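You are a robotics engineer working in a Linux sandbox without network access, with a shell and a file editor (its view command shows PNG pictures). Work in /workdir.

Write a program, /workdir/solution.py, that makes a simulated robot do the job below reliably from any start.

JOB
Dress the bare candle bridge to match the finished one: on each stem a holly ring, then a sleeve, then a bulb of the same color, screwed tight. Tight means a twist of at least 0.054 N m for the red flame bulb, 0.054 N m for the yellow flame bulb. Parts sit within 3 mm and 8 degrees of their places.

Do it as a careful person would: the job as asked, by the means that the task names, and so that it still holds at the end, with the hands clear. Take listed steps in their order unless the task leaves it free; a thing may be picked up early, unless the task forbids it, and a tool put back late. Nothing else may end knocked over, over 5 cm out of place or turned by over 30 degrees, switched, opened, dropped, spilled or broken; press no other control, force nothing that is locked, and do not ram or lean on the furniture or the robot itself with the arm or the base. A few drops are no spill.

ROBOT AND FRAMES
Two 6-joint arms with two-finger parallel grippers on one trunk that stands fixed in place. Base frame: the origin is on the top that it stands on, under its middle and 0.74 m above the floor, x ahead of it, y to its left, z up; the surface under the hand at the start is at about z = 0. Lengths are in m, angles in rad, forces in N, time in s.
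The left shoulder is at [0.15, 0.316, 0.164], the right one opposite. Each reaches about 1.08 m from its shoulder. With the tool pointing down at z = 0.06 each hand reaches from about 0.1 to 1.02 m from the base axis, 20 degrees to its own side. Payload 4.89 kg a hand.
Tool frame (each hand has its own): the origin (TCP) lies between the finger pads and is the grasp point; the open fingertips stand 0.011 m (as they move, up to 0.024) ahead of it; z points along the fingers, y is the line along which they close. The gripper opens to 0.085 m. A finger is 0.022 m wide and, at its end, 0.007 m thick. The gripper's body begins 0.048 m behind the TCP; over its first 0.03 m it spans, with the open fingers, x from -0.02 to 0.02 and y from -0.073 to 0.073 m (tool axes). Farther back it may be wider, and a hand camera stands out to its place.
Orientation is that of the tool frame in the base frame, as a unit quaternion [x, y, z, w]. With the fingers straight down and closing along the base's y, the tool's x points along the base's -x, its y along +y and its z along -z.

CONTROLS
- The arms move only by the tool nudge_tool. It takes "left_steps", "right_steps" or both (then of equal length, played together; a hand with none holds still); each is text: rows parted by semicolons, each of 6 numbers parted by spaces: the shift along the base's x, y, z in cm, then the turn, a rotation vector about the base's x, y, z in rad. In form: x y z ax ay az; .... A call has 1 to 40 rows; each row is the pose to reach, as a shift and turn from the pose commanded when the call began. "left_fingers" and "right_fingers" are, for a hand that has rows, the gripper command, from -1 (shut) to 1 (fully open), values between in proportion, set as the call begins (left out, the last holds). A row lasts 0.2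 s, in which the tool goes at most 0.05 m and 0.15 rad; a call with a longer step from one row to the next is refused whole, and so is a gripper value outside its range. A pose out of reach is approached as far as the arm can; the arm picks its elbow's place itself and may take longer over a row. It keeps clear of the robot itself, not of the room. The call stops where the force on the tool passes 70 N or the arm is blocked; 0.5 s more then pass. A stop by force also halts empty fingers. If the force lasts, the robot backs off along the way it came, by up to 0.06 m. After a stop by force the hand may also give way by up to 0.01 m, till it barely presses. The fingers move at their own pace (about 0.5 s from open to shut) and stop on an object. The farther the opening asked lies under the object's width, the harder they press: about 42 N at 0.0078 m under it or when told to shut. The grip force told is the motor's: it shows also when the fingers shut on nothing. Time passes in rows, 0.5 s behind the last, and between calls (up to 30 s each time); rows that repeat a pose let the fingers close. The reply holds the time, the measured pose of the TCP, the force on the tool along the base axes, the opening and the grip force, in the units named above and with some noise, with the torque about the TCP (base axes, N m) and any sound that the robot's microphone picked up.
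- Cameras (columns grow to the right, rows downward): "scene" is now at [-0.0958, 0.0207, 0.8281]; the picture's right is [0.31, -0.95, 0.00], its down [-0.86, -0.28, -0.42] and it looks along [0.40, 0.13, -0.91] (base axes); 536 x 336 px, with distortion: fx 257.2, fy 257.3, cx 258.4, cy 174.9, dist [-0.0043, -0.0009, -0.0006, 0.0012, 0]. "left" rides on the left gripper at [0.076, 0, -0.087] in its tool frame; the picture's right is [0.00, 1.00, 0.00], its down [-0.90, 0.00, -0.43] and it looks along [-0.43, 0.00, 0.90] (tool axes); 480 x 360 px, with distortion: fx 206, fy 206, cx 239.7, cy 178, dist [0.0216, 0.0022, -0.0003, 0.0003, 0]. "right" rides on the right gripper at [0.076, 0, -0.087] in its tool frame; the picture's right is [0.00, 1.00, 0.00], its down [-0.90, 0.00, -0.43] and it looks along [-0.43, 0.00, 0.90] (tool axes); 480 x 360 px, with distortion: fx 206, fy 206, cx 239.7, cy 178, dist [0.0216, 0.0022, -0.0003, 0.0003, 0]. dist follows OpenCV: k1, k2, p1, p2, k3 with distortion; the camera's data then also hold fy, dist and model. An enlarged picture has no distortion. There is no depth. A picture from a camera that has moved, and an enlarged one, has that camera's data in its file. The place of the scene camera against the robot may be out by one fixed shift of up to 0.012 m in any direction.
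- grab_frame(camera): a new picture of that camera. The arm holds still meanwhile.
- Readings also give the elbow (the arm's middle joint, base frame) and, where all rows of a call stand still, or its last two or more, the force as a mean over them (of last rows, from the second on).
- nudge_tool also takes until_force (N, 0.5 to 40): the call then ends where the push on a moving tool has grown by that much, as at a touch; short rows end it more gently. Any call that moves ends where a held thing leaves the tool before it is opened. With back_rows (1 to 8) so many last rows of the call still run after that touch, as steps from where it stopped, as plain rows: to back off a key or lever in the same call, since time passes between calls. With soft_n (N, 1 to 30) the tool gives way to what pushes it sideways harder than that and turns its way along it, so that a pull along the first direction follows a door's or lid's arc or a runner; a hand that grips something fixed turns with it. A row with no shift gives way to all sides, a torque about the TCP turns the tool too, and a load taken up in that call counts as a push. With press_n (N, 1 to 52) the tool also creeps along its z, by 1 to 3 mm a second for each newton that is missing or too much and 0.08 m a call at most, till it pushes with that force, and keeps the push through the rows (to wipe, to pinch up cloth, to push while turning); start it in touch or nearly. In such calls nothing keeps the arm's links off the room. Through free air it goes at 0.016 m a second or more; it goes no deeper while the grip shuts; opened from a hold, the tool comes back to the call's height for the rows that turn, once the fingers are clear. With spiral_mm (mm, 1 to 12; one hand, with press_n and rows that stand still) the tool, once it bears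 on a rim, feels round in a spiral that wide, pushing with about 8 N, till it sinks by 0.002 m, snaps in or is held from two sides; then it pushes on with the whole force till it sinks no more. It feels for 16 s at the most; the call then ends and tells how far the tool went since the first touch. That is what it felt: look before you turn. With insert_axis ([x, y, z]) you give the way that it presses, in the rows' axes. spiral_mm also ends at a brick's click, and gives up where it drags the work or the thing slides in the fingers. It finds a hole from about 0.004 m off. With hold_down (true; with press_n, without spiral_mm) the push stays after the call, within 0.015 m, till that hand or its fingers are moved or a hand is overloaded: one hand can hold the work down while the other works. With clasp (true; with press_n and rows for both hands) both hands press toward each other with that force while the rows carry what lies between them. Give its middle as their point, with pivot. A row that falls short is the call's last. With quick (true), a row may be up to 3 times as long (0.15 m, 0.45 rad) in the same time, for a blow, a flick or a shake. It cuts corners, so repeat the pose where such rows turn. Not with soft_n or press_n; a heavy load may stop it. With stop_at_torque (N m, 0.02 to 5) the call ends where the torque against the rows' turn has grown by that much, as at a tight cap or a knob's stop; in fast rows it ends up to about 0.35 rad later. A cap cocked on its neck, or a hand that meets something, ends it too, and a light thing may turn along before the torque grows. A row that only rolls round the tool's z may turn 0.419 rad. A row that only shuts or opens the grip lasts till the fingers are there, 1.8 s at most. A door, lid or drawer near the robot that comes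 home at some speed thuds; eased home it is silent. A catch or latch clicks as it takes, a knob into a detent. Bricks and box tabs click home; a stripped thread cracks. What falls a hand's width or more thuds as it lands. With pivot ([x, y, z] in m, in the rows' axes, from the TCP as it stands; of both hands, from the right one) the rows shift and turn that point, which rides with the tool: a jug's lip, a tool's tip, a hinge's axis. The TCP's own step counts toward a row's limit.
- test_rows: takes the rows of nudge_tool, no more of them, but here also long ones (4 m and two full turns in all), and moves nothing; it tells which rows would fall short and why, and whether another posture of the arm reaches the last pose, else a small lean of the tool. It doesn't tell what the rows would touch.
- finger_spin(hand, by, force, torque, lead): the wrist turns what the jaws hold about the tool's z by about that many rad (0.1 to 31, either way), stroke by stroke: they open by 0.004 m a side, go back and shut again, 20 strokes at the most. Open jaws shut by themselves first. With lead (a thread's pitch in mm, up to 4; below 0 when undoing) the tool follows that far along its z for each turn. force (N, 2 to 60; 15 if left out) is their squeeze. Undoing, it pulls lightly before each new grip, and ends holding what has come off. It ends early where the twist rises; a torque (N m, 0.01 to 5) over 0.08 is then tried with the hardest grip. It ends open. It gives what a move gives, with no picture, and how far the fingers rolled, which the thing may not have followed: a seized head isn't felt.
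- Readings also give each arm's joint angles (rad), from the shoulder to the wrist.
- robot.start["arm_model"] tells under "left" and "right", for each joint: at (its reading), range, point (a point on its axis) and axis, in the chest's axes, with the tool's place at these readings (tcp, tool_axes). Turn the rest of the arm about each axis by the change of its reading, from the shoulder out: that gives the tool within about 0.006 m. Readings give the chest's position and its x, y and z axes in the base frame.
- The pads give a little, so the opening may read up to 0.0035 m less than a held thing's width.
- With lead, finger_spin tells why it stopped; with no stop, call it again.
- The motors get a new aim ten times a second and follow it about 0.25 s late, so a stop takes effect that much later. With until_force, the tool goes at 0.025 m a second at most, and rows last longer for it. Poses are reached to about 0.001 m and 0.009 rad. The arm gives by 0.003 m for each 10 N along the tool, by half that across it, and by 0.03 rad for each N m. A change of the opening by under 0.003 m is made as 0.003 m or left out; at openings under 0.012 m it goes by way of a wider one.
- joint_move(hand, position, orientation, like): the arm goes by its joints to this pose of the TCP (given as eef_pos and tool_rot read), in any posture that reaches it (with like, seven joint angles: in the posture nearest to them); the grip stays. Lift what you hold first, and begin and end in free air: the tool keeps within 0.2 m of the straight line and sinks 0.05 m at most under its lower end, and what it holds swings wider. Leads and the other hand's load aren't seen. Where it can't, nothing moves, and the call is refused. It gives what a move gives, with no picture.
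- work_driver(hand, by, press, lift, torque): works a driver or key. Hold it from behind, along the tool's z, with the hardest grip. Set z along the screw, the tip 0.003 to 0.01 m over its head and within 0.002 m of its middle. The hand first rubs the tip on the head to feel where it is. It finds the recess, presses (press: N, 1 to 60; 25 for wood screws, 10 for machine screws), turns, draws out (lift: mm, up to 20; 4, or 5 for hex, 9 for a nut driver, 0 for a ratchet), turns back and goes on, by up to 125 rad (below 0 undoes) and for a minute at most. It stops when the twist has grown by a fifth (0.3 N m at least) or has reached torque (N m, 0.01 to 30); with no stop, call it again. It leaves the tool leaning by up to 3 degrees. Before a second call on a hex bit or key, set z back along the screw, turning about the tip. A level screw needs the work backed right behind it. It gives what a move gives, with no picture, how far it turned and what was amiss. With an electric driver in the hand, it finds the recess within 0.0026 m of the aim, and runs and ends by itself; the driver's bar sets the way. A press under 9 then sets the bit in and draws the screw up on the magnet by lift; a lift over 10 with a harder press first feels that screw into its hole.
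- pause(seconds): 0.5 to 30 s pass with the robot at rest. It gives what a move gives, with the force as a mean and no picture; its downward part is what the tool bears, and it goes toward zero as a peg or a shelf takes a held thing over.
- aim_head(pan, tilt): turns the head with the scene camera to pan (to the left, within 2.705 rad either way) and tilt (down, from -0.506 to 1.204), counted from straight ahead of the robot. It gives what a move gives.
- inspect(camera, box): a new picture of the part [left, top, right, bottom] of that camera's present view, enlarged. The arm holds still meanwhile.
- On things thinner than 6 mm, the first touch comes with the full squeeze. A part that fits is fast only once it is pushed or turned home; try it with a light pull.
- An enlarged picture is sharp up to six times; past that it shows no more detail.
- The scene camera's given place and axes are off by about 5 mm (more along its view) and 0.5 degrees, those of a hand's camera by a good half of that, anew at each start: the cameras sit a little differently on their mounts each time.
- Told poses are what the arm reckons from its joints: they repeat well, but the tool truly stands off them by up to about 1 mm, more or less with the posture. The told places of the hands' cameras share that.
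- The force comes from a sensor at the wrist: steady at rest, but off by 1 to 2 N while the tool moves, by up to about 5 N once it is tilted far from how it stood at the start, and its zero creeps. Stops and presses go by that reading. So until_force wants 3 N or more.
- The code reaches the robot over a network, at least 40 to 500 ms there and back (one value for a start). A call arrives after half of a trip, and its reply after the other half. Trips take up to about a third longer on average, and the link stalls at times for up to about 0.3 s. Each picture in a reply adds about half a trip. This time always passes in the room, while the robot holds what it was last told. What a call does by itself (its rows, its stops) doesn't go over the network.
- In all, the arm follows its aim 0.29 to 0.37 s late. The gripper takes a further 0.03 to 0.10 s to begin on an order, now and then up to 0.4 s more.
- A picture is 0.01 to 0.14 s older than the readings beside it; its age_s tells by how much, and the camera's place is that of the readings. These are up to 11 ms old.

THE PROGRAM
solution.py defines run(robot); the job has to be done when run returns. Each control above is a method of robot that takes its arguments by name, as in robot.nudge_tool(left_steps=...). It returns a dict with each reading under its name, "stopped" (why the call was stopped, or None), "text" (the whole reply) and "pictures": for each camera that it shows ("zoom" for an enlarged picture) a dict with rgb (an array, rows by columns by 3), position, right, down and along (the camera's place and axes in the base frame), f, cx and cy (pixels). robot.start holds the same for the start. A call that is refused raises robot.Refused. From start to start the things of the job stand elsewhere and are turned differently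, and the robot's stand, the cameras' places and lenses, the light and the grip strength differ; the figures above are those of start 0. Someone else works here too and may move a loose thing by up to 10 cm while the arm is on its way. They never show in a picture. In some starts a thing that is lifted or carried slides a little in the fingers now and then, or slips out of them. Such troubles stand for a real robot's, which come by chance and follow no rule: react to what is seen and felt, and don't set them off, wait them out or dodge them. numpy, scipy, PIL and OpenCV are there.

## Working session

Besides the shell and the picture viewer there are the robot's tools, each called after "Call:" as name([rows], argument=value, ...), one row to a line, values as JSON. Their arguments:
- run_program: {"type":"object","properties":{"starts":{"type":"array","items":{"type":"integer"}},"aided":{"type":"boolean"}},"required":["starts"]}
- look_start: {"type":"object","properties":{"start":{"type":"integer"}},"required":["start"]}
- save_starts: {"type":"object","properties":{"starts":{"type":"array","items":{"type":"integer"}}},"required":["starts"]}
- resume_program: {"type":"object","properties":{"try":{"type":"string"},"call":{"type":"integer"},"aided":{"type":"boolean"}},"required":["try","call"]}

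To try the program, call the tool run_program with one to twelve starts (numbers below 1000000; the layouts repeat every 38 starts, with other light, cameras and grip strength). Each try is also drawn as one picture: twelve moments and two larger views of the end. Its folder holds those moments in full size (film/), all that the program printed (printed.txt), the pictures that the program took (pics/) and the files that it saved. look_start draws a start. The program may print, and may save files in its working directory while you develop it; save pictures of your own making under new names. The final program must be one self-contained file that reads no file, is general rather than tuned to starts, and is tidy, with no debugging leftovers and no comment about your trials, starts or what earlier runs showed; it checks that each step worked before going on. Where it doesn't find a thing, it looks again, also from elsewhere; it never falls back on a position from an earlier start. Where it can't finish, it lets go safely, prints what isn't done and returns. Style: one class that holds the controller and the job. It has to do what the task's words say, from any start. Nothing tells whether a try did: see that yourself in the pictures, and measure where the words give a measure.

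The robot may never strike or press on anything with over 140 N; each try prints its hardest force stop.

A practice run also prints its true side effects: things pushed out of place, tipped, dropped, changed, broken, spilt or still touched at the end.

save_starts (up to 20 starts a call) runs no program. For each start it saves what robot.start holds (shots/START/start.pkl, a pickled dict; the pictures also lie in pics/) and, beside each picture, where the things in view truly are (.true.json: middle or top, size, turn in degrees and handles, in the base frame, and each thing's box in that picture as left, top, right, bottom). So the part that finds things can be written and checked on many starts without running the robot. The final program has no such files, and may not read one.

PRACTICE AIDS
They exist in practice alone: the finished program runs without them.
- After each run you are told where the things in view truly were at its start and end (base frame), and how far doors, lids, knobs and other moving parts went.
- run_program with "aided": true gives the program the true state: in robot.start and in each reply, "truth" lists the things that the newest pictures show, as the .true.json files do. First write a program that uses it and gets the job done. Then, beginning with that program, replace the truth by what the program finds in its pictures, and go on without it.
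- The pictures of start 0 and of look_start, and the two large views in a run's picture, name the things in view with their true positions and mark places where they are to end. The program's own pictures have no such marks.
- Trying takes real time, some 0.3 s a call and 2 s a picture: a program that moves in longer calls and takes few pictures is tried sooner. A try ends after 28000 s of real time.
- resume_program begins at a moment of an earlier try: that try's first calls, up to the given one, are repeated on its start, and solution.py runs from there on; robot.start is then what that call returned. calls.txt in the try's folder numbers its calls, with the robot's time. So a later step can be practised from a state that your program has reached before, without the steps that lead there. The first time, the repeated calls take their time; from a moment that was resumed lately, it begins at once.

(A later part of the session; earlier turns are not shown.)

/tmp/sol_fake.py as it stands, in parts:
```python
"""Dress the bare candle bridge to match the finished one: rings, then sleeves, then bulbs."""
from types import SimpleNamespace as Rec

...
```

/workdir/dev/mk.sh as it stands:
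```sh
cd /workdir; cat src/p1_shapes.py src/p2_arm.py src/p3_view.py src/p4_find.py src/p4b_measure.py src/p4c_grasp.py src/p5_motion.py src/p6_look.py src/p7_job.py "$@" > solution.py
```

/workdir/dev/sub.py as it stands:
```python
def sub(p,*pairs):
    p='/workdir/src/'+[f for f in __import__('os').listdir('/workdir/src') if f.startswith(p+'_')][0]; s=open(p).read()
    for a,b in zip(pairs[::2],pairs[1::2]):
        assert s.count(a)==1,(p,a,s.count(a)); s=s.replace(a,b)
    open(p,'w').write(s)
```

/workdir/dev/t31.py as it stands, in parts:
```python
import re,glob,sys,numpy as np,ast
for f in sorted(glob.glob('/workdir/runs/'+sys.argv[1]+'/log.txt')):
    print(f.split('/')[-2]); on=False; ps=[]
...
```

```bash
cd /workdir; cat src/p6_look.py
```

```text
    # ------------------------------------------------------------ looking

    def picture(self, box):
        reply = self.call("inspect", camera=self.hand, box=[int(round(edge)) for edge in box])
        view = make_view(reply["pictures"]["zoom"], self.mount[self.hand])
        self.offset[self.hand] = view.tool_place - self.reading[f"{self.hand}_eef_pos"]
        return view

    def close_up(self, thing, margin=0.012):
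        """An enlarged picture of a part and this much round it."""
        place, axes = self.pose()
        wide = self.robot.start["pictures"][self.hand]
        camera = Rec(place=place + axes @ CAMERA_PLACE, axes=CAMERA_AXES @ axes.T,
                     f=wide["f"], centre=np.array([wide["cx"], wide["cy"]]))
        cloud, size = thing_balls(thing), np.array(wide["rgb"].shape[1::-1])
        pixels = project(camera, cloud[:, :3])
        reach = camera.f * (cloud[:, 3:] + margin) / ((cloud[:, :3] - camera.place) @ camera.axes[2:].T)
        low, high = (pixels - reach).min(0), (pixels + reach).max(0)
        half = np.clip(((high - low) / size).max(), 1 / 6, 1) * size / 2
        centre = np.clip((low + high) / 2, half, size - half)
        return self.picture([*(centre - half), *(centre + half)])

    def wide_view(self):
        """A picture of the table under the hand, with the robot and its load blanked."""
        view = self.picture(WIDE_BOX)
        clouds = [TRUNK] + [arm_balls(hand, self.joints(hand))[4 * (hand == self.hand):] for hand in HANDS]
        if self.held:
            clouds.append(thing_balls(moved(self.held, *self.pose())))
        return add_layers(view, covered(view, np.vstack(clouds), 0.004) | covered_by_fingers(view, self.gap()))

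    def look_from_above(self, point, distance, yaws=YAWS, leans=(0, -0.25, 0.25, -0.5, 0.5)):
        """Brings the camera over a point, which then lies in the picture's free part."""
        options = np.array([(yaw, lean, extra) for extra in (0, 0.06) for lean in leans for yaw in yaws])
        axes = np.array([tool_down(yaw, lean - 0.14) for yaw, lean, _ in options])
        sight = (distance + options[:, 2:]) * [-np.sin(0.14), 0, np.cos(0.14)]
        places = point - dot(axes, (CAMERA_PLACE + sight)[:, None])
        order = self.ranked(self.hand, [places], axes, self.gap(), penalty=np.abs(options) @ [0, 4, 12],
                            load=self.held and thing_balls(self.held))
        self.go_to_any(places, axes, order)

    def survey(self):
        """Looks over the whole table, each time from other places, and notes all things anew."""
        shift = np.random.default_rng(self.surveys).uniform(-0.04, 0.04, 2) * (self.surveys > 0)
        self.surveys += 1
        views = []
        for hand in (self.hand, OTHER[self.hand]):
            if not self.held:
                self.use(hand)
            for x, y in SURVEY_SPOTS + shift:
                try:
                    self.look_from_above(np.array([x, SIDE[hand] * y, 0]), 0.38, SURVEY_YAWS)
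                    views.append(self.wide_view())
                except Failed as failure:
                    print(f"One view is left out: {failure}")
        if not views:
            raise Failed("the table could not be looked at")
        self.note_fixtures(views)
        self.parts, self.views = [], views
        for view in views:
            self.note_parts(view)
        self.outdated = False
        if self.mount[self.hand].any() and not self.held:
            self.check_stems()

    def note_fixtures(self, views):
        self.boards = find_fixtures(views, "board")
        bridges = find_fixtures(views, "bridge")
        if len(bridges) < 2:
            raise Failed("the two bridges were not both seen")
        if self.bare:
            finished, bare = sorted(bridges, key=lambda b: np.linalg.norm(b.foot - self.finished.foot))
        else:
            bare, finished = sorted(bridges, key=lambda b: holly_on(views, b))
            waists = [hoop(seated(finished, i, "bulb"), BULB_WAIST, 0.005, 8) for i in range(3)]
            self.colours = [bulb_colour(views, points) for points in waists]
            if None in self.colours:
                raise Failed("the bulbs of the finished bridge were not seen")
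        before = self.bare or changed(bare, yaw=finished.yaw)
        bare.yaw += np.pi * round((before.yaw - bare.yaw) / np.pi)
        unmoved = max(np.linalg.norm(stem_top(bare, i) - stem_top(before, i)) for i in (0, 2)) < 0.006
        self.bare = before if unmoved and self.bare else changed(bare, fitted=before.fitted)
        self.finished = changed(finished, fitted=[KINDS] * 3)
        self.wall = self.finished.foot[0] + 0.13

    def note_parts(self, view):
        """Adds the loose parts in a view, and forgets those that it shows to be gone."""
        bridges = np.vstack([outline_balls(self.bare), outline_balls(self.finished)])
        view.shown = view.shown * ~covered(view, bridges, 0.003)
        found = [thing for thing in find_parts(view) if middle(thing)[0] < self.wall - 0.03]
        self.parts = distinct(found + [thing for thing in self.parts if not is_gone(view, thing)])

    def look_round(self, point):
        """Looks at the table round a point and brings the things there up to date."""
        self.look_from_above(point * [1, 1, 0], 0.28)
        view = self.wide_view()
        if any(is_gone(view, thing) for thing in self.fixtures()):
            self.outdated = True
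            raise Failed("a bridge or a board is no longer where it was")
        for thing in self.parts:
            thing.score *= 0.7
        self.note_parts(view)
        return view

    def check_stems(self):
        """Notes the parts that have come to sit on their stems unseen."""
        across = self.bare.yaw + np.add.outer([-np.pi / 2, np.pi / 2], [0, -0.4, 0.4]).ravel()
        self.look_from_above(stem_top(self.bare, 1), 0.22, across, (0.5, -0.5))
        for index, kinds in enumerate(self.bare.fitted):
            for kind in KINDS[len(kinds):][:1]:
                seat = seated(self.bare, index, kind)
                if measure_fitted(self.close_up(seat), seat).score > 0.5:
                    kinds.append(kind)

    def calibrate(self):
        """Finds how the hand's camera really sits, and the bridge's place, from views of its stems."""
        sightings = []
        for quarter, distance in enumerate((0.2, 0.15, 0.23, 0.16)):
            yaws = self.bare.yaw + np.pi / 2 * (quarter + 0.5) + np.linspace(-0.5, 0.5, 5)
            try:
                self.look_from_above(stem_top(self.bare, 1), distance, yaws)
            except Failed as failure:
                print(f"One view is left out: {failure}")
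                continue
            for index in range(3):
                view = self.close_up(part("socket", stem_top(self.bare, index)), 0.015)
                socket = measure_socket(view, stem_top(self.bare, index), 0.005)
                if socket.score > 0.35:
                    sightings.append((view.picture, index, project(view, socket.foot)))

        def misfits(values):
            bridge, errors = fixture("bridge", values[6:]), [values[:6] / MOUNT_DOUBT]
            for picture, index, pixel in sightings:
                seen = on_plane(make_view(picture, values[:6]), pixel, STEM_TOPS[index])
                errors.append((seen - stem_top(bridge, index))[:2] / 0.0003)
            return np.concatenate(errors)

        start = [*self.mount[self.hand], *self.bare.foot[:2], self.bare.yaw]
        fit = least_squares(misfits, least_squares(misfits, start, loss="soft_l1").x, loss="cauchy")
        if np.sum(np.linalg.norm(fit.fun[6:].reshape(-1, 2), axis=1) < 3) < max(6, 0.7 * len(sightings)):
            self.outdated = True
            raise Failed("the views of the bare bridge's stems do not agree")
        self.mount[self.hand] = fit.x[:6]
        self.bare = fixture("bridge", fit.x[6:], fitted=self.bare.fitted)
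```

```bash
cd /workdir; python3 - <<'E'
exec(open('/workdir/dev/sub.py').read())
sub('p1','from types import SimpleNamespace as Rec','import re\nfrom types import SimpleNamespace as Rec')
E
sh dev/mk.sh; cp solution.py /tmp/sol_fake.py; (timeout 550 python3 dev/fake.py 12 7 21 23 32 > /tmp/f1.txt 2>&1 &) ; timeout 550 python3 dev/fake.py 35 37 14 18 0 > /tmp/f2.txt 2>&1; sleep 20; grep -v "tight at" /tmp/f1.txt /tmp/f2.txt; sh dev/mk.sh dev/log.py
```

```text
/tmp/f1.txt:== 12 cpu 9 robot 491 pics 91 picks 10
/tmp/f1.txt:== 7 cpu 9 robot 516 pics 92 picks 10
/tmp/f1.txt:== 21 cpu 11 robot 531 pics 92 picks 10
/tmp/f1.txt:== 23 cpu 10 robot 537 pics 92 picks 10
/tmp/f1.txt:== 32 cpu 10 robot 518 pics 92 picks 10
/tmp/f2.txt:== 35 cpu 13 robot 555 pics 96 picks 11
/tmp/f2.txt:== 37 cpu 11 robot 518 pics 92 picks 10
/tmp/f2.txt:== 14 cpu 8 robot 487 pics 88 picks 9
/tmp/f2.txt:== 18 cpu 12 robot 494 pics 92 picks 10
/tmp/f2.txt:== 0 cpu 10 robot 513 pics 92 picks 10
```

Call:
run_program(starts=[8,10,11,13,14,16,17,18,20,21,12,5])

```text
start 8: the program ran to its end; ended at 971 s after 352 calls; force stops 0; side effects: none; picture: runs/028_start8/film.png
truly, at the start (base frame, m): bare candle bridge middle [0.354, -0.066, 0.071], turned -89.0 degrees; holly ring middle [0.241, 0.386, 0.006], turned 144.0 degrees; short candle sleeve middle [0.484, 0.102, 0.03], turned 50.0 degrees; holly ring middle [0.183, 0.055, 0.006], turned -144.0 degrees; tall candle sleeve middle [0.486, 0.01, 0.043], turned 130.0 degrees; holly ring middle [0.3, 0.271, 0.006], turned -3.0 degrees; short candle sleeve middle [0.422, 0.121, 0.03], turned 107.0 degrees; red flame bulb middle [0.276, -0.107, 0.011], turned -80.0 degrees; yellow flame bulb middle [0.447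, -0.127, 0.011], turned 83.0 degrees; red flame bulb middle [0.209, -0.143, 0.011], turned -177.0 degrees; peg board middle [0.38, 0.18, 0.013], turned -90.0 degrees; finished candle bridge middle [0.61, -0.08, 0.093], turned -90.0 degrees; bulb holder middle [0.31, -0.34, 0.01], turned -90.0 degrees
truly, at the end (base frame, m): bare candle bridge middle [0.354, -0.068, 0.071], turned -90.0 degrees; holly ring middle [0.353, 0.017, 0.03], turned -126.0 degrees; short candle sleeve middle [0.354, -0.152, 0.066], turned 66.0 degrees; holly ring middle [0.354, -0.067, 0.05], turned -130.0 degrees; tall candle sleeve middle [0.354, -0.067, 0.099], turned 160.0 degrees; holly ring middle [0.354, -0.153, 0.03], turned -49.0 degrees; short candle sleeve middle [0.353, 0.018, 0.066], turned 105.0 degrees; red flame bulb middle [0.353, 0.017, 0.113], turned 128.0 degrees; yellow flame bulb middle [0.354, -0.068, 0.158], turned -59.0 degrees; red flame bulb middle [0.354, -0.153, 0.113], turned -75.0 degrees
Trying again: the fingers did not get hold of the ring.
Trying again: what looked like a sleeve is none.
Trying again: no sleeve that is still needed was found within reach.
The bulb on stem 1 is tight at 0.11 N m.
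The bulb on stem 3 is tight at 0.10 N m.
The bulb on stem 2 is tight at 0.10 N m.

start 10: the program ran to its end; ended at 833 s after 300 calls; force stops 0; side effects: none; picture: runs/028_start10/film.png
truly, at the start (base frame, m): bare candle bridge middle [0.41, -0.27, 0.071], turned 114.0 degrees; holly ring middle [0.443, -0.068, 0.006], turned -46.0 degrees; short candle sleeve middle [0.165, 0.032, 0.03], turned 50.0 degrees; holly ring middle [0.148, -0.088, 0.006], turned -144.0 degrees; tall candle sleeve middle [0.232, 0.286, 0.043], turned -46.0 degrees; holly ring middle [0.238, -0.137, 0.006], turned -166.0 degrees; short candle sleeve middle [0.213, 0.148, 0.03], turned -116.0 degrees; red flame bulb middle [0.063, -0.225, 0.011], turned -173.0 degrees; yellow flame bulb middle [0.289, -0.214, 0.011], turned -57.0 degrees; red flame bulb middle [0.178, -0.301, 0.011], turned -138.0 degrees; finished candle bridge middle [0.56, -0.13, 0.093], turned -90.0 degrees; peg board middle [0.33, 0.13, 0.013], turned -90.0 degrees; bulb holder middle [0.26, -0.39, 0.01], turned -90.0 degrees
truly, at the end (base frame, m): bare candle bridge middle [0.408, -0.268, 0.071], turned 114.0 degrees; holly ring middle [0.408, -0.268, 0.05], turned -61.0 degrees; short candle sleeve middle [0.442, -0.346, 0.066], turned -26.0 degrees; holly ring middle [0.442, -0.346, 0.03], turned 97.0 degrees; tall candle sleeve middle [0.408, -0.268, 0.099], turned -120.0 degrees; holly ring middle [0.374, -0.19, 0.03], turned 76.0 degrees; short candle sleeve middle [0.375, -0.191, 0.066], turned -161.0 degrees; red flame bulb middle [0.442, -0.346, 0.113], turned -174.0 degrees; yellow flame bulb middle [0.408, -0.268, 0.158], turned 95.0 degrees; red flame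 bulb middle [0.374, -0.19, 0.113], turned 151.0 degrees
The bulb on stem 1 is tight at 0.11 N m.
The bulb on stem 3 is tight at 0.14 N m.
Trying again: the bulb is no longer where it was.
Trying again: the bulb is no longer where it was.
The bulb on stem 2 is tight at 0.10 N m.

start 11: the program ran to its end; ended at 1362 s after 525 calls; force stops 0; side effects: none; picture: runs/028_start11/film.png
truly, at the start (base frame, m): bare candle bridge middle [0.248, -0.075, 0.071], turned 117.0 degrees; holly ring middle [0.214, 0.271, 0.006], turned 93.0 degrees; short candle sleeve middle [0.434, 0.012, 0.03], turned 159.0 degrees; holly ring middle [0.23, 0.18, 0.006], turned 162.0 degrees; tall candle sleeve middle [0.112, 0.188, 0.043], turned -140.0 degrees; holly ring middle [0.398, -0.168, 0.006], turned 10.0 degrees; red flame bulb middle [0.433, -0.276, 0.011], turned -73.0 degrees; yellow flame bulb middle [0.096, -0.143, 0.011], turned -118.0 degrees; red flame bulb middle [0.193, -0.29, 0.011], turned -19.0 degrees; finished candle bridge middle [0.61, -0.08, 0.093], turned -90.0 degrees; peg board middle [0.38, 0.18, 0.013], turned -90.0 degrees; bulb holder middle [0.31, -0.34, 0.01], turned -90.0 degrees
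truly, at the end (base frame, m): bare candle bridge middle [0.248, -0.075, 0.071], turned 118.0 degrees; holly ring middle [0.209, 0.0, 0.03], turned -146.0 degrees; short candle sleeve middle [0.209, 0.0, 0.066], turned 173.0 degrees; holly ring middle [0.287, -0.15, 0.03], turned 116.0 degrees; tall candle sleeve middle [0.248, -0.075, 0.099], turned -95.0 degrees; holly ring middle [0.248, -0.075, 0.05], turned -4.0 degrees; short candle sleeve middle [0.287, -0.151, 0.066], turned 53.0 degrees; red flame bulb middle [0.287, -0.15, 0.113], turned 17.0 degrees; yellow flame bulb middle [0.248, -0.075, 0.158], turned -148.0 degrees; red flame bulb middle [0.209, 0.0, 0.113], turned -179.0 degrees
The bulb on stem 1 is tight at 0.18 N m.
The bulb on stem 3 is tight at 0.14 N m.
The bulb on stem 2 is tight at 0.11 N m.

start 13: the program ran to its end; ended at 722 s after 411 calls; force stops 0; side effects: none; picture: runs/028_start13/film.png
truly, at the start (base frame, m): bare candle bridge middle [0.411, -0.076, 0.071], turned 100.0 degrees; holly ring middle [0.26, 0.124, 0.006], turned 166.0 degrees; short candle sleeve middle [0.283, -0.077, 0.03], turned 19.0 degrees; holly ring middle [0.247, 0.319, 0.006], turned -2.0 degrees; tall candle sleeve middle [0.226, 0.194, 0.043], turned 100.0 degrees; holly ring middle [0.266, 0.009, 0.006], turned 67.0 degrees; short candle sleeve middle [0.111, 0.2, 0.03], turned -105.0 degrees; red flame bulb middle [0.174, -0.127, 0.011], turned 21.0 degrees; red flame bulb middle [0.415, -0.324, 0.011], turned -95.0 degrees; peg board middle [0.38, 0.18, 0.013], turned -90.0 degrees; finished candle bridge middle [0.61, -0.08, 0.093], turned -90.0 degrees; bulb holder middle [0.31, -0.34, 0.01], turned -90.0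 degrees
truly, at the end (base frame, m): bare candle bridge middle [0.411, -0.076, 0.071], turned 100.0 degrees; holly ring middle [0.426, -0.16, 0.03], turned 90.0 degrees; short candle sleeve middle [0.283, -0.077, 0.03], turned 19.0 degrees; holly ring middle [0.336, 0.413, 0.006], turned -83.0 degrees; tall candle sleeve middle [0.226, 0.194, 0.043], turned 100.0 degrees; holly ring middle [0.396, 0.008, 0.03], turned 109.0 degrees; short candle sleeve middle [0.111, 0.2, 0.03], turned -105.0 degrees; red flame bulb middle [0.174, -0.127, 0.011], turned 21.0 degrees; yellow flame bulb middle [0.179, -0.36, 0.011], turned -119.0 degrees; red flame bulb middle [0.415, -0.324, 0.011], turned -95.0 degrees
Trying again: the ring has slipped out of the fingers.
Trying again: no ring that is still needed was found within reach.
Trying again: no ring that is still needed was found within reach.
Trying again: no ring that is still needed was found within reach.
Trying again: no ring that is still needed was found within reach.
Trying again: no ring that is still needed was found within reach.
Trying again: no ring that is still needed was found within reach.
Trying again: no ring that is still needed was found within reach.
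Trying again: no ring that is still needed was found within reach.
Trying again: no ring that is still needed was found within reach.
Trying again: no ring that is still needed was found within reach.
Trying again: no ring that is still needed was found within reach.
Trying again: no ring that is still needed was found within reach.
Not done: the ring on stem 2.
Not done: the sleeve on stem 1.
Not done: the sleeve on stem 2.
Not done: the sleeve on stem 3.
Not done: the bulb on stem 1.
Not done: the bulb on stem 2.
Not done: the bulb on stem 3.
Not done: screwing tight the bulb on stem 1.
Not done: screwing tight the bulb on stem 2.
Not done: screwing tight the bulb on stem 3.

start 14: the program ran to its end; ended at 845 s after 295 calls; force stops 0; side effects: none; picture: runs/028_start14/film.png
truly, at the start (base frame, m): bare candle bridge middle [0.295, 0.033, 0.071], turned -8.0 degrees; holly ring middle [0.112, 0.194, 0.006], turned -56.0 degrees; short candle sleeve middle [0.339, 0.147, 0.03], turned 30.0 degrees; holly ring middle [0.081, 0.104, 0.006], turned 90.0 degrees; tall candle sleeve middle [0.266, 0.151, 0.043], turned -107.0 degrees; short candle sleeve middle [0.095, -0.031, 0.03], turned 44.0 degrees; red flame bulb middle [0.171, -0.104, 0.011], turned -72.0 degrees; yellow flame bulb middle [0.068, -0.186, 0.011], turned 132.0 degrees; red flame bulb middle [0.329, -0.106, 0.011], turned -58.0 degrees; finished candle bridge middle [0.51, 0.02, 0.093], turned -90.0 degrees; peg board middle [0.28, 0.28, 0.013], turned -90.0 degrees
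truly, at the end (base frame, m): bare candle bridge middle [0.295, 0.034, 0.071], turned -8.0 degrees; holly ring middle [0.379, 0.022, 0.03], turned -10.0 degrees; short candle sleeve middle [0.211, 0.045, 0.066], turned -59.0 degrees; holly ring middle [0.211, 0.044, 0.03], turned -105.0 degrees; tall candle sleeve middle [0.295, 0.033, 0.099], turned -77.0 degrees; holly ring middle [0.295, 0.033, 0.05], turned 61.0 degrees; short candle sleeve middle [0.379, 0.022, 0.066], turned 105.0 degrees; red flame bulb middle [0.379, 0.022, 0.113], turned 77.0 degrees; yellow flame bulb middle [0.295, 0.034, 0.158], turned -114.0 degrees; red flame bulb middle [0.211, 0.045, 0.113], turned -105.0 degrees
Trying again: the ring is no longer where it was.
Trying again: the ring is no longer where it was.
The bulb on stem 1 is tight at 0.11 N m.
The bulb on stem 2 is tight at 0.11 N m.
The bulb on stem 3 is tight at 0.12 N m.

start 16: the program ran to its end; ended at 943 s after 298 calls; force stops 0; side effects: none; picture: runs/028_start16/film.png
truly, at the start (base frame, m): bare candle bridge middle [0.408, -0.071, 0.071], turned 94.0 degrees; short candle sleeve middle [0.427, 0.32, 0.03], turned -52.0 degrees; holly ring middle [0.282, 0.35, 0.006], turned -3.0 degrees; tall candle sleeve middle [0.478, 0.18, 0.043], turned 80.0 degrees; holly ring middle [0.211, 0.092, 0.006], turned 164.0 degrees; short candle sleeve middle [0.303, 0.06, 0.03], turned 117.0 degrees; red flame bulb middle [0.231, -0.351, 0.011], turned 41.0 degrees; yellow flame bulb middle [0.238, -0.134, 0.011], turned 166.0 degrees; red flame bulb middle [0.159, -0.032, 0.011], turned -167.0 degrees; finished candle bridge middle [0.61, -0.08, 0.093], turned -90.0 degrees; peg board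 middle [0.38, 0.18, 0.013], turned -90.0 degrees; bulb holder middle [0.31, -0.34, 0.01], turned -90.0 degrees
truly, at the end (base frame, m): bare candle bridge middle [0.407, -0.071, 0.071], turned 94.0 degrees; holly ring middle [0.407, -0.071, 0.05], turned 34.0 degrees; short candle sleeve middle [0.401, 0.013, 0.066], turned 40.0 degrees; holly ring middle [0.412, -0.156, 0.03], turned -63.0 degrees; tall candle sleeve middle [0.407, -0.072, 0.099], turned 79.0 degrees; holly ring middle [0.4, 0.013, 0.03], turned -31.0 degrees; short candle sleeve middle [0.413, -0.157, 0.066], turned 87.0 degrees; red flame bulb middle [0.413, -0.156, 0.113], turned -79.0 degrees; yellow flame bulb middle [0.407, -0.071, 0.158], turned -151.0 degrees; red flame bulb middle [0.401, 0.013, 0.113], turned 45.0 degrees
The bulb on stem 3 is tight at 0.13 N m.
The bulb on stem 2 is tight at 0.15 N m.
The bulb on stem 1 is tight at 0.16 N m.

start 17: the program ran to its end; ended at 823 s after 300 calls; force stops 0; side effects: none; picture: runs/028_start17/film.png
truly, at the start (base frame, m): bare candle bridge middle [0.405, 0.008, 0.071], turned 157.0 degrees; holly ring middle [0.343, 0.199, 0.006], turned -40.0 degrees; short candle sleeve middle [0.2, 0.206, 0.03], turned 34.0 degrees; holly ring middle [0.197, 0.117, 0.006], turned -43.0 degrees; tall candle sleeve middle [0.307, 0.334, 0.043], turned 158.0 degrees; holly ring middle [0.177, 0.022, 0.006], turned 93.0 degrees; red flame bulb middle [0.205, -0.288, 0.011], turned -162.0 degrees; yellow flame bulb middle [0.174, -0.106, 0.011], turned 101.0 degrees; red flame bulb middle [0.404, -0.224, 0.011], turned -43.0 degrees; finished candle bridge middle [0.61, 0.07, 0.093], turned -90.0 degrees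; bulb holder middle [0.31, -0.19, 0.01], turned -90.0 degrees; peg board middle [0.38, 0.33, 0.013], turned -90.0 degrees
truly, at the end (base frame, m): bare candle bridge middle [0.404, 0.008, 0.071], turned 157.0 degrees; holly ring middle [0.404, 0.008, 0.05], turned -21.0 degrees; short candle sleeve middle [0.482, -0.025, 0.066], turned 79.0 degrees; holly ring middle [0.482, -0.025, 0.03], turned 3.0 degrees; tall candle sleeve middle [0.404, 0.008, 0.099], turned -171.0 degrees; holly ring middle [0.326, 0.042, 0.03], turned -28.0 degrees; short candle sleeve middle [0.326, 0.041, 0.066], turned 128.0 degrees; red flame bulb middle [0.482, -0.025, 0.113], turned -150.0 degrees; yellow flame bulb middle [0.404, 0.008, 0.158], turned 59.0 degrees; red flame bulb middle [0.326, 0.041, 0.113], turned -83.0 degrees
Trying again: the ring is no longer where it was.
The bulb on stem 1 is tight at 0.17 N m.
The bulb on stem 3 is tight at 0.10 N m.
The bulb on stem 2 is tight at 0.12 N m.

start 18: the program ran to its end; ended at 867 s after 323 calls; force stops 0; side effects: none; picture: runs/028_start18/film.png
truly, at the start (base frame, m): bare candle bridge middle [0.326, -0.099, 0.071], turned -92.0 degrees; holly ring middle [0.287, 0.193, 0.006], turned -87.0 degrees; short candle sleeve middle [0.231, -0.073, 0.03], turned -97.0 degrees; holly ring middle [0.503, 0.226, 0.006], turned -94.0 degrees; tall candle sleeve middle [0.105, 0.006, 0.043], turned 58.0 degrees; holly ring middle [0.296, 0.108, 0.006], turned -61.0 degrees; red flame bulb middle [0.421, -0.123, 0.011], turned -19.0 degrees; yellow flame bulb middle [0.241, -0.115, 0.011], turned -179.0 degrees; red flame bulb middle [0.167, -0.053, 0.011], turned 121.0 degrees; finished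 candle bridge middle [0.61, -0.08, 0.093], turned -90.0 degrees; bulb holder middle [0.31, -0.34, 0.01], turned -90.0 degrees; peg board middle [0.38, 0.18, 0.013], turned -90.0 degrees
truly, at the end (base frame, m): bare candle bridge middle [0.325, -0.099, 0.071], turned -93.0 degrees; holly ring middle [0.329, -0.014, 0.03], turned 4.0 degrees; short candle sleeve middle [0.329, -0.014, 0.066], turned -22.0 degrees; holly ring middle [0.321, -0.184, 0.03], turned -155.0 degrees; tall candle sleeve middle [0.325, -0.099, 0.099], turned 87.0 degrees; holly ring middle [0.326, -0.099, 0.05], turned -46.0 degrees; short candle sleeve middle [0.321, -0.184, 0.066], turned 91.0 degrees; red flame bulb middle [0.329, -0.014, 0.113], turned 17.0 degrees; yellow flame bulb middle [0.325, -0.099, 0.158], turned 12.0 degrees; red flame bulb middle [0.322, -0.184, 0.113], turned 166.0 degrees
The bulb on stem 1 is tight at 0.14 N m.
The bulb on stem 2 is tight at 0.12 N m.
The bulb on stem 3 is tight at 0.11 N m.

start 20: the program ran to its end; ended at 828 s after 302 calls; force stops 0; side effects: none; picture: runs/028_start20/film.png
truly, at the start (base frame, m): bare candle bridge middle [0.253, -0.122, 0.071], turned 178.0 degrees; holly ring middle [0.008, 0.098, 0.006], turned -74.0 degrees; short candle sleeve middle [0.228, 0.243, 0.03], turned -163.0 degrees; holly ring middle [0.164, -0.018, 0.006], turned 108.0 degrees; tall candle sleeve middle [0.232, 0.172, 0.043], turned -49.0 degrees; holly ring middle [0.409, 0.142, 0.006], turned -148.0 degrees; short candle sleeve middle [0.455, 0.033, 0.03], turned 96.0 degrees; red flame bulb middle [0.43, -0.226, 0.011], turned 140.0 degrees; yellow flame bulb middle [0.174, -0.249, 0.011], turned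 146.0 degrees; red flame bulb middle [0.399, -0.433, 0.011], turned -58.0 degrees; finished candle bridge middle [0.56, -0.13, 0.093], turned -90.0 degrees; bulb holder middle [0.26, -0.39, 0.01], turned -90.0 degrees; peg board middle [0.33, 0.13, 0.013], turned -90.0 degrees
truly, at the end (base frame, m): bare candle bridge middle [0.253, -0.123, 0.071], turned 177.0 degrees; holly ring middle [0.253, -0.123, 0.05], turned -76.0 degrees; short candle sleeve middle [0.338, -0.127, 0.066], turned -163.0 degrees; holly ring middle [0.168, -0.118, 0.03], turned -58.0 degrees; tall candle sleeve middle [0.253, -0.123, 0.099], turned -3.0 degrees; holly ring middle [0.338, -0.127, 0.03], turned -163.0 degrees; short candle sleeve middle [0.168, -0.119, 0.066], turned -24.0 degrees; red flame bulb middle [0.168, -0.119, 0.113], turned 74.0 degrees; yellow flame bulb middle [0.253, -0.123, 0.158], turned 152.0 degrees; red flame bulb middle [0.338, -0.127, 0.113], turned -88.0 degrees
The bulb on stem 1 is tight at 0.14 N m.
The bulb on stem 3 is tight at 0.12 N m.
The bulb on stem 2 is tight at 0.10 N m.

start 21: the program ran to its end; ended at 937 s after 321 calls; force stops 0; side effects: none; picture: runs/028_start21/film.png
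truly, at the start (base frame, m): bare candle bridge middle [0.421, -0.048, 0.071], turned -26.0 degrees; holly ring middle [0.164, 0.201, 0.006], turned -90.0 degrees; short candle sleeve middle [0.569, 0.127, 0.03], turned 150.0 degrees; holly ring middle [0.372, 0.389, 0.006], turned -136.0 degrees; tall candle sleeve middle [0.311, 0.149, 0.043], turned -71.0 degrees; holly ring middle [0.156, -0.012, 0.006], turned 4.0 degrees; short candle sleeve middle [0.295, 0.268, 0.03], turned 59.0 degrees; red flame bulb middle [0.149, -0.291, 0.011], turned 77.0 degrees; yellow flame bulb middle [0.411, -0.3, 0.011], turned 58.0 degrees; red flame bulb middle [0.249, -0.154, 0.011], turned -52.0 degrees; finished candle bridge middle [0.61, -0.08, 0.093], turned -90.0 degrees; peg board middle [0.38, 0.18, 0.013], turned -90.0 degrees; bulb holder middle [0.31, -0.34, 0.01], turned -90.0 degrees
truly, at the end (base frame, m): bare candle bridge middle [0.42, -0.048, 0.071], turned -26.0 degrees; holly ring middle [0.498, -0.086, 0.03], turned -149.0 degrees; short candle sleeve middle [0.344, -0.011, 0.066], turned 140.0 degrees; holly ring middle [0.344, -0.011, 0.03], turned 29.0 degrees; tall candle sleeve middle [0.42, -0.049, 0.099], turned -26.0 degrees; holly ring middle [0.421, -0.049, 0.05], turned -13.0 degrees; short candle sleeve middle [0.497, -0.086, 0.066], turned 166.0 degrees; red flame bulb middle [0.344, -0.011, 0.113], turned -111.0 degrees; yellow flame bulb middle [0.42, -0.048, 0.158], turned -81.0 degrees; red flame bulb middle [0.497, -0.086, 0.113], turned -92.0 degrees
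The bulb on stem 1 is tight at 0.15 N m.
The bulb on stem 3 is tight at 0.11 N m.
Trying again: what looked like a bulb is none.
Trying again: no bulb that is still needed was found within reach.
The bulb on stem 2 is tight at 0.12 N m.

start 12: the program ran to its end; ended at 843 s after 308 calls; force stops 0; side effects: none; picture: runs/028_start12/film.png
truly, at the start (base frame, m): bare candle bridge middle [0.315, 0.014, 0.071], turned -84.0 degrees; holly ring middle [0.468, 0.316, 0.006], turned -25.0 degrees; short candle sleeve middle [0.383, 0.418, 0.03], turned -145.0 degrees; holly ring middle [0.418, 0.106, 0.006], turned 27.0 degrees; tall candle sleeve middle [0.502, 0.093, 0.043], turned -139.0 degrees; holly ring middle [0.215, 0.315, 0.006], turned 63.0 degrees; short candle sleeve middle [0.187, 0.025, 0.03], turned -135.0 degrees; red flame bulb middle [0.192, -0.23, 0.011], turned 47.0 degrees; yellow flame bulb middle [0.175, -0.366, 0.011], turned -73.0 degrees; red flame bulb middle [0.5, -0.128, 0.011], turned 75.0 degrees; finished candle bridge middle [0.61, 0.02, 0.093], turned -90.0 degrees; bulb holder middle [0.31, -0.24, 0.01], turned -90.0 degrees; peg board middle [0.38, 0.28, 0.013], turned -90.0 degrees
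truly, at the end (base frame, m): bare candle bridge middle [0.314, 0.014, 0.071], turned -84.0 degrees; holly ring middle [0.305, 0.098, 0.03], turned 50.0 degrees; short candle sleeve middle [0.323, -0.071, 0.066], turned -130.0 degrees; holly ring middle [0.323, -0.07, 0.03], turned -138.0 degrees; tall candle sleeve middle [0.314, 0.015, 0.099], turned -156.0 degrees; holly ring middle [0.314, 0.014, 0.05], turned 19.0 degrees; short candle sleeve middle [0.305, 0.099, 0.066], turned -120.0 degrees; red flame bulb middle [0.323, -0.07, 0.113], turned -136.0 degrees; yellow flame bulb middle [0.314, 0.014, 0.158], turned 145.0 degrees; red flame bulb middle [0.305, 0.099, 0.113], turned -15.0 degrees
The bulb on stem 1 is tight at 0.17 N m.
The bulb on stem 3 is tight at 0.20 N m.
The bulb on stem 2 is tight at 0.13 N m.

start 5: the program ran to its end; ended at 831 s after 293 calls; force stops 0; side effects: none; picture: runs/028_start5/film.png
truly, at the start (base frame, m): bare candle bridge middle [0.37, -0.165, 0.071], turned -178.0 degrees; holly ring middle [0.234, -0.068, 0.006], turned 108.0 degrees; short candle sleeve middle [0.176, -0.001, 0.03], turned -158.0 degrees; holly ring middle [0.204, 0.153, 0.006], turned -11.0 degrees; tall candle sleeve middle [0.306, -0.087, 0.043], turned 10.0 degrees; holly ring middle [0.182, 0.25, 0.006], turned 32.0 degrees; short candle sleeve middle [0.441, 0.215, 0.03], turned 5.0 degrees; red flame bulb middle [0.194, -0.297, 0.011], turned -84.0 degrees; yellow flame bulb middle [0.144, -0.201, 0.011], turned -20.0 degrees; finished candle bridge middle [0.56, -0.13, 0.093], turned -90.0 degrees; bulb holder middle [0.26, -0.39, 0.01], turned -90.0 degrees; peg board middle [0.33, 0.13, 0.013], turned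 -90.0 degrees
truly, at the end (base frame, m): bare candle bridge middle [0.37, -0.164, 0.071], turned -178.0 degrees; holly ring middle [0.37, -0.164, 0.05], turned 94.0 degrees; short candle sleeve middle [0.285, -0.166, 0.066], turned 173.0 degrees; holly ring middle [0.455, -0.161, 0.03], turned 152.0 degrees; tall candle sleeve middle [0.37, -0.163, 0.099], turned -5.0 degrees; holly ring middle [0.285, -0.166, 0.03], turned -88.0 degrees; short candle sleeve middle [0.455, -0.161, 0.066], turned 170.0 degrees; red flame bulb middle [0.455, -0.161, 0.113], turned 74.0 degrees; yellow flame bulb middle [0.37, -0.164, 0.158], turned 93.0 degrees; red flame bulb middle [0.285, -0.167, 0.113], turned 47.0 degrees
The bulb on stem 1 is tight at 0.13 N m.
The bulb on stem 3 is tight at 0.12 N m.
The bulb on stem 2 is tight at 0.11 N m.
```

```bash
cd /workdir; grep -n -B14 -A32 "has slipped" runs/028_start13/log.txt | cut -c1-200
```

```text
42- 198.4   #93 play p [400.3, 11.9, 123.7] F [-1.3, -0.4, -1.2] Tz 0.08 gap 0.0497
43- 200.9   #94 play p [400.3, 12.3, 110.7] F [-1.4, -0.8, -1.1] Tz 0.06 gap 0.0497
44- 200.9   depth 10.5 True off 0.1
45- 204.3   #95 play p [399.8, 12.3, 55.8] F [-1.7, -0.2, -1.2] Tz 0.12 gap 0.0492
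46- 206.3   #96 play p [399.8, 12.3, 49.1] F [-1.2, -0.8, -0.6] Tz 0.07 gap 0.0492 stopped in row 7 (left hand): the force on the tool changed by as much as was asked; the commanded pose now lies on t
47- 209.8   fit slip_on ring pic 45 score 1.00 at [395.8, 8.0, 31.1] dfoot [-0.7, 0.5, 1.1] daxis 0.9 z 1.000
48- 209.8 #99 examine left ('ring', None, 0.012, [247.9, 315.0, 6.0], [-0.0, 0.0, 1.0])
49- 215.1   fit examine ring pic 47 score 0.94 at [247.6, 318.1, 7.1] dfoot [0.2, 1.0, 1.1] daxis 0.9 z 1.000
50- 215.1 #102 pick left ('ring', None, 0.012, [247.6, 318.1, 6.0], [0.01, -0.01, 1.0])
51- 219.4   fit pick ring pic 48 score 1.00 at [247.7, 319.3, 6.3] dfoot [0.1, 1.3, 0.3] daxis 0.2 z 1.000
52- 222.1   #105 play p [252.9, 317.3, 36.6] F [-1.9, -2.0, 2.9] Tz -0.21 gap 0.0591
53- 223.8   #106 play p [253.1, 317.4, 23.9] F [-1.9, -1.9, 3.4] Tz -0.21 gap 0.0591
54- 229.1 #109 slip_on left 1
55- 230.8   #110 play p [252.3, 317.3, 252.5] F [-2.4, -2.1, 2.9] Tz -0.26 gap 0.0432 heard: thud stopped in row 6 (left hand): the held thing left the tool; the commanded pose is now the measured one
56: 230.8 PRINT Trying again: the ring has slipped out of the fingers.
57- 230.8 #110 survey left
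58- 262.4 #131 check_stems right
59- 269.6   fit check_stems sleeve pic 59 score 0.18 at [426.3, -157.0, 61.2] dfoot [-1.5, 1.8, -4.8] daxis 1.7 z 1.000
60- 269.6   fit check_stems ring pic 60 score 0.07 at [411.9, -74.6, 50.2] dfoot [-0.6, 1.3, 0.2] daxis 0.2 z 1.000
61- 269.6   fit check_stems sleeve pic 61 score 0.19 at [397.1, 9.1, 62.9] dfoot [0.8, 1.5, -3.1] daxis 0.3 z 1.000
62- 269.6   bare [412.4, -75.9, 0.0] 1.76 9 fin [612.0, -81.0, 0.0] 0.66 ['red', 'yellow', 'red'] boards 2
63- 269.6   part bulb red 0.057 [174.3, -127.3, 11.0] [-0.94, -0.35, 0.0] 0.94
64- 269.6   part sleeve None 0.085 [225.8, 192.7, 42.5] [-0.0, 0.0, 1.0] 0.93
65- 269.6   part bulb red 0.057 [414.7, -324.6, 11.0] [1.0, -0.08, -0.0] 0.9
66- 269.6   part bulb yellow 0.057 [179.0, -359.8, 11.0] [0.49, 0.87, -0.0] 0.9
67- 269.6   part sleeve None 0.06 [282.6, -77.8, 30.0] [-0.0, 0.0, 1.0] 0.86
68- 269.6   part sleeve None 0.06 [110.9, 199.6, 30.0] [0.0, 0.0, 1.0] 0.85
69- 269.6 PRINT Trying again: no ring that is still needed was found within reach.
70- 269.6 #135 survey right
71- 302.8 #156 check_stems left
72- 310.4   fit check_stems sleeve pic 72 score 0.23 at [427.6, -159.7, 61.3] dfoot [-0.6, -0.4, -4.7] daxis 0.5 z 1.000
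73- 310.4   fit check_stems ring pic 73 score 0.08 at [412.0, -74.5, 49.2] dfoot [-0.4, 1.4, -0.8] daxis 0.1 z 1.000
74- 310.4   fit check_stems sleeve pic 74 score 0.24 at [396.6, 6.3, 57.4] dfoot [-0.4, -1.8, -8.6] daxis 1.6 z 1.000
75- 310.4   bare [412.4, -75.9, 0.0] 1.76 9 fin [612.0, -79.5, 0.0] 0.62 ['red', 'yellow', 'red'] boards 2
76- 310.4   part bulb yellow 0.057 [179.1, -360.1, 11.0] [0.5, 0.87, -0.0] 0.95
77- 310.4   part bulb red 0.057 [174.4, -127.4, 11.0] [-0.94, -0.35, 0.0] 0.93
78- 310.4   part bulb red 0.057 [415.8, -324.3, 11.0] [1.0, -0.1, 0.01] 0.9
79- 310.4   part sleeve None 0.085 [225.5, 192.8, 42.5] [-0.0, 0.0, 1.0] 0.88
80- 310.4   part sleeve None 0.06 [282.5, -77.2, 30.0] [0.0, -0.0, 1.0] 0.86
81- 310.4   part sleeve None 0.06 [110.7, 199.2, 30.0] [0.0, 0.0, 1.0] 0.85
82- 310.4 PRINT Trying again: no ring that is still needed was found within reach.
83- 310.4 #160 survey left
84- 344.0 #181 check_stems right
85- 351.0   fit check_stems sleeve pic 85 score 0.17 at [425.9, -157.0, 62.1] dfoot [-1.8, 1.8, -3.9] daxis 1.8 z 1.000
86- 351.0   fit check_stems ring pic 86 score 0.08 at [412.1, -74.8, 50.5] dfoot [-0.4, 1.2, 0.5] daxis 0.1 z 1.000
87- 351.0   fit check_stems sleeve pic 87 score 0.23 at [396.5, 8.4, 64.6] dfoot [0.5, 1.6, -1.4] daxis 1.6 z 1.000
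88- 351.0   bare [412.4, -75.9, 0.0] 1.76 9 fin [612.0, -79.5, 0.0] 0.59 ['red', 'yellow', 'red'] boards 2
```

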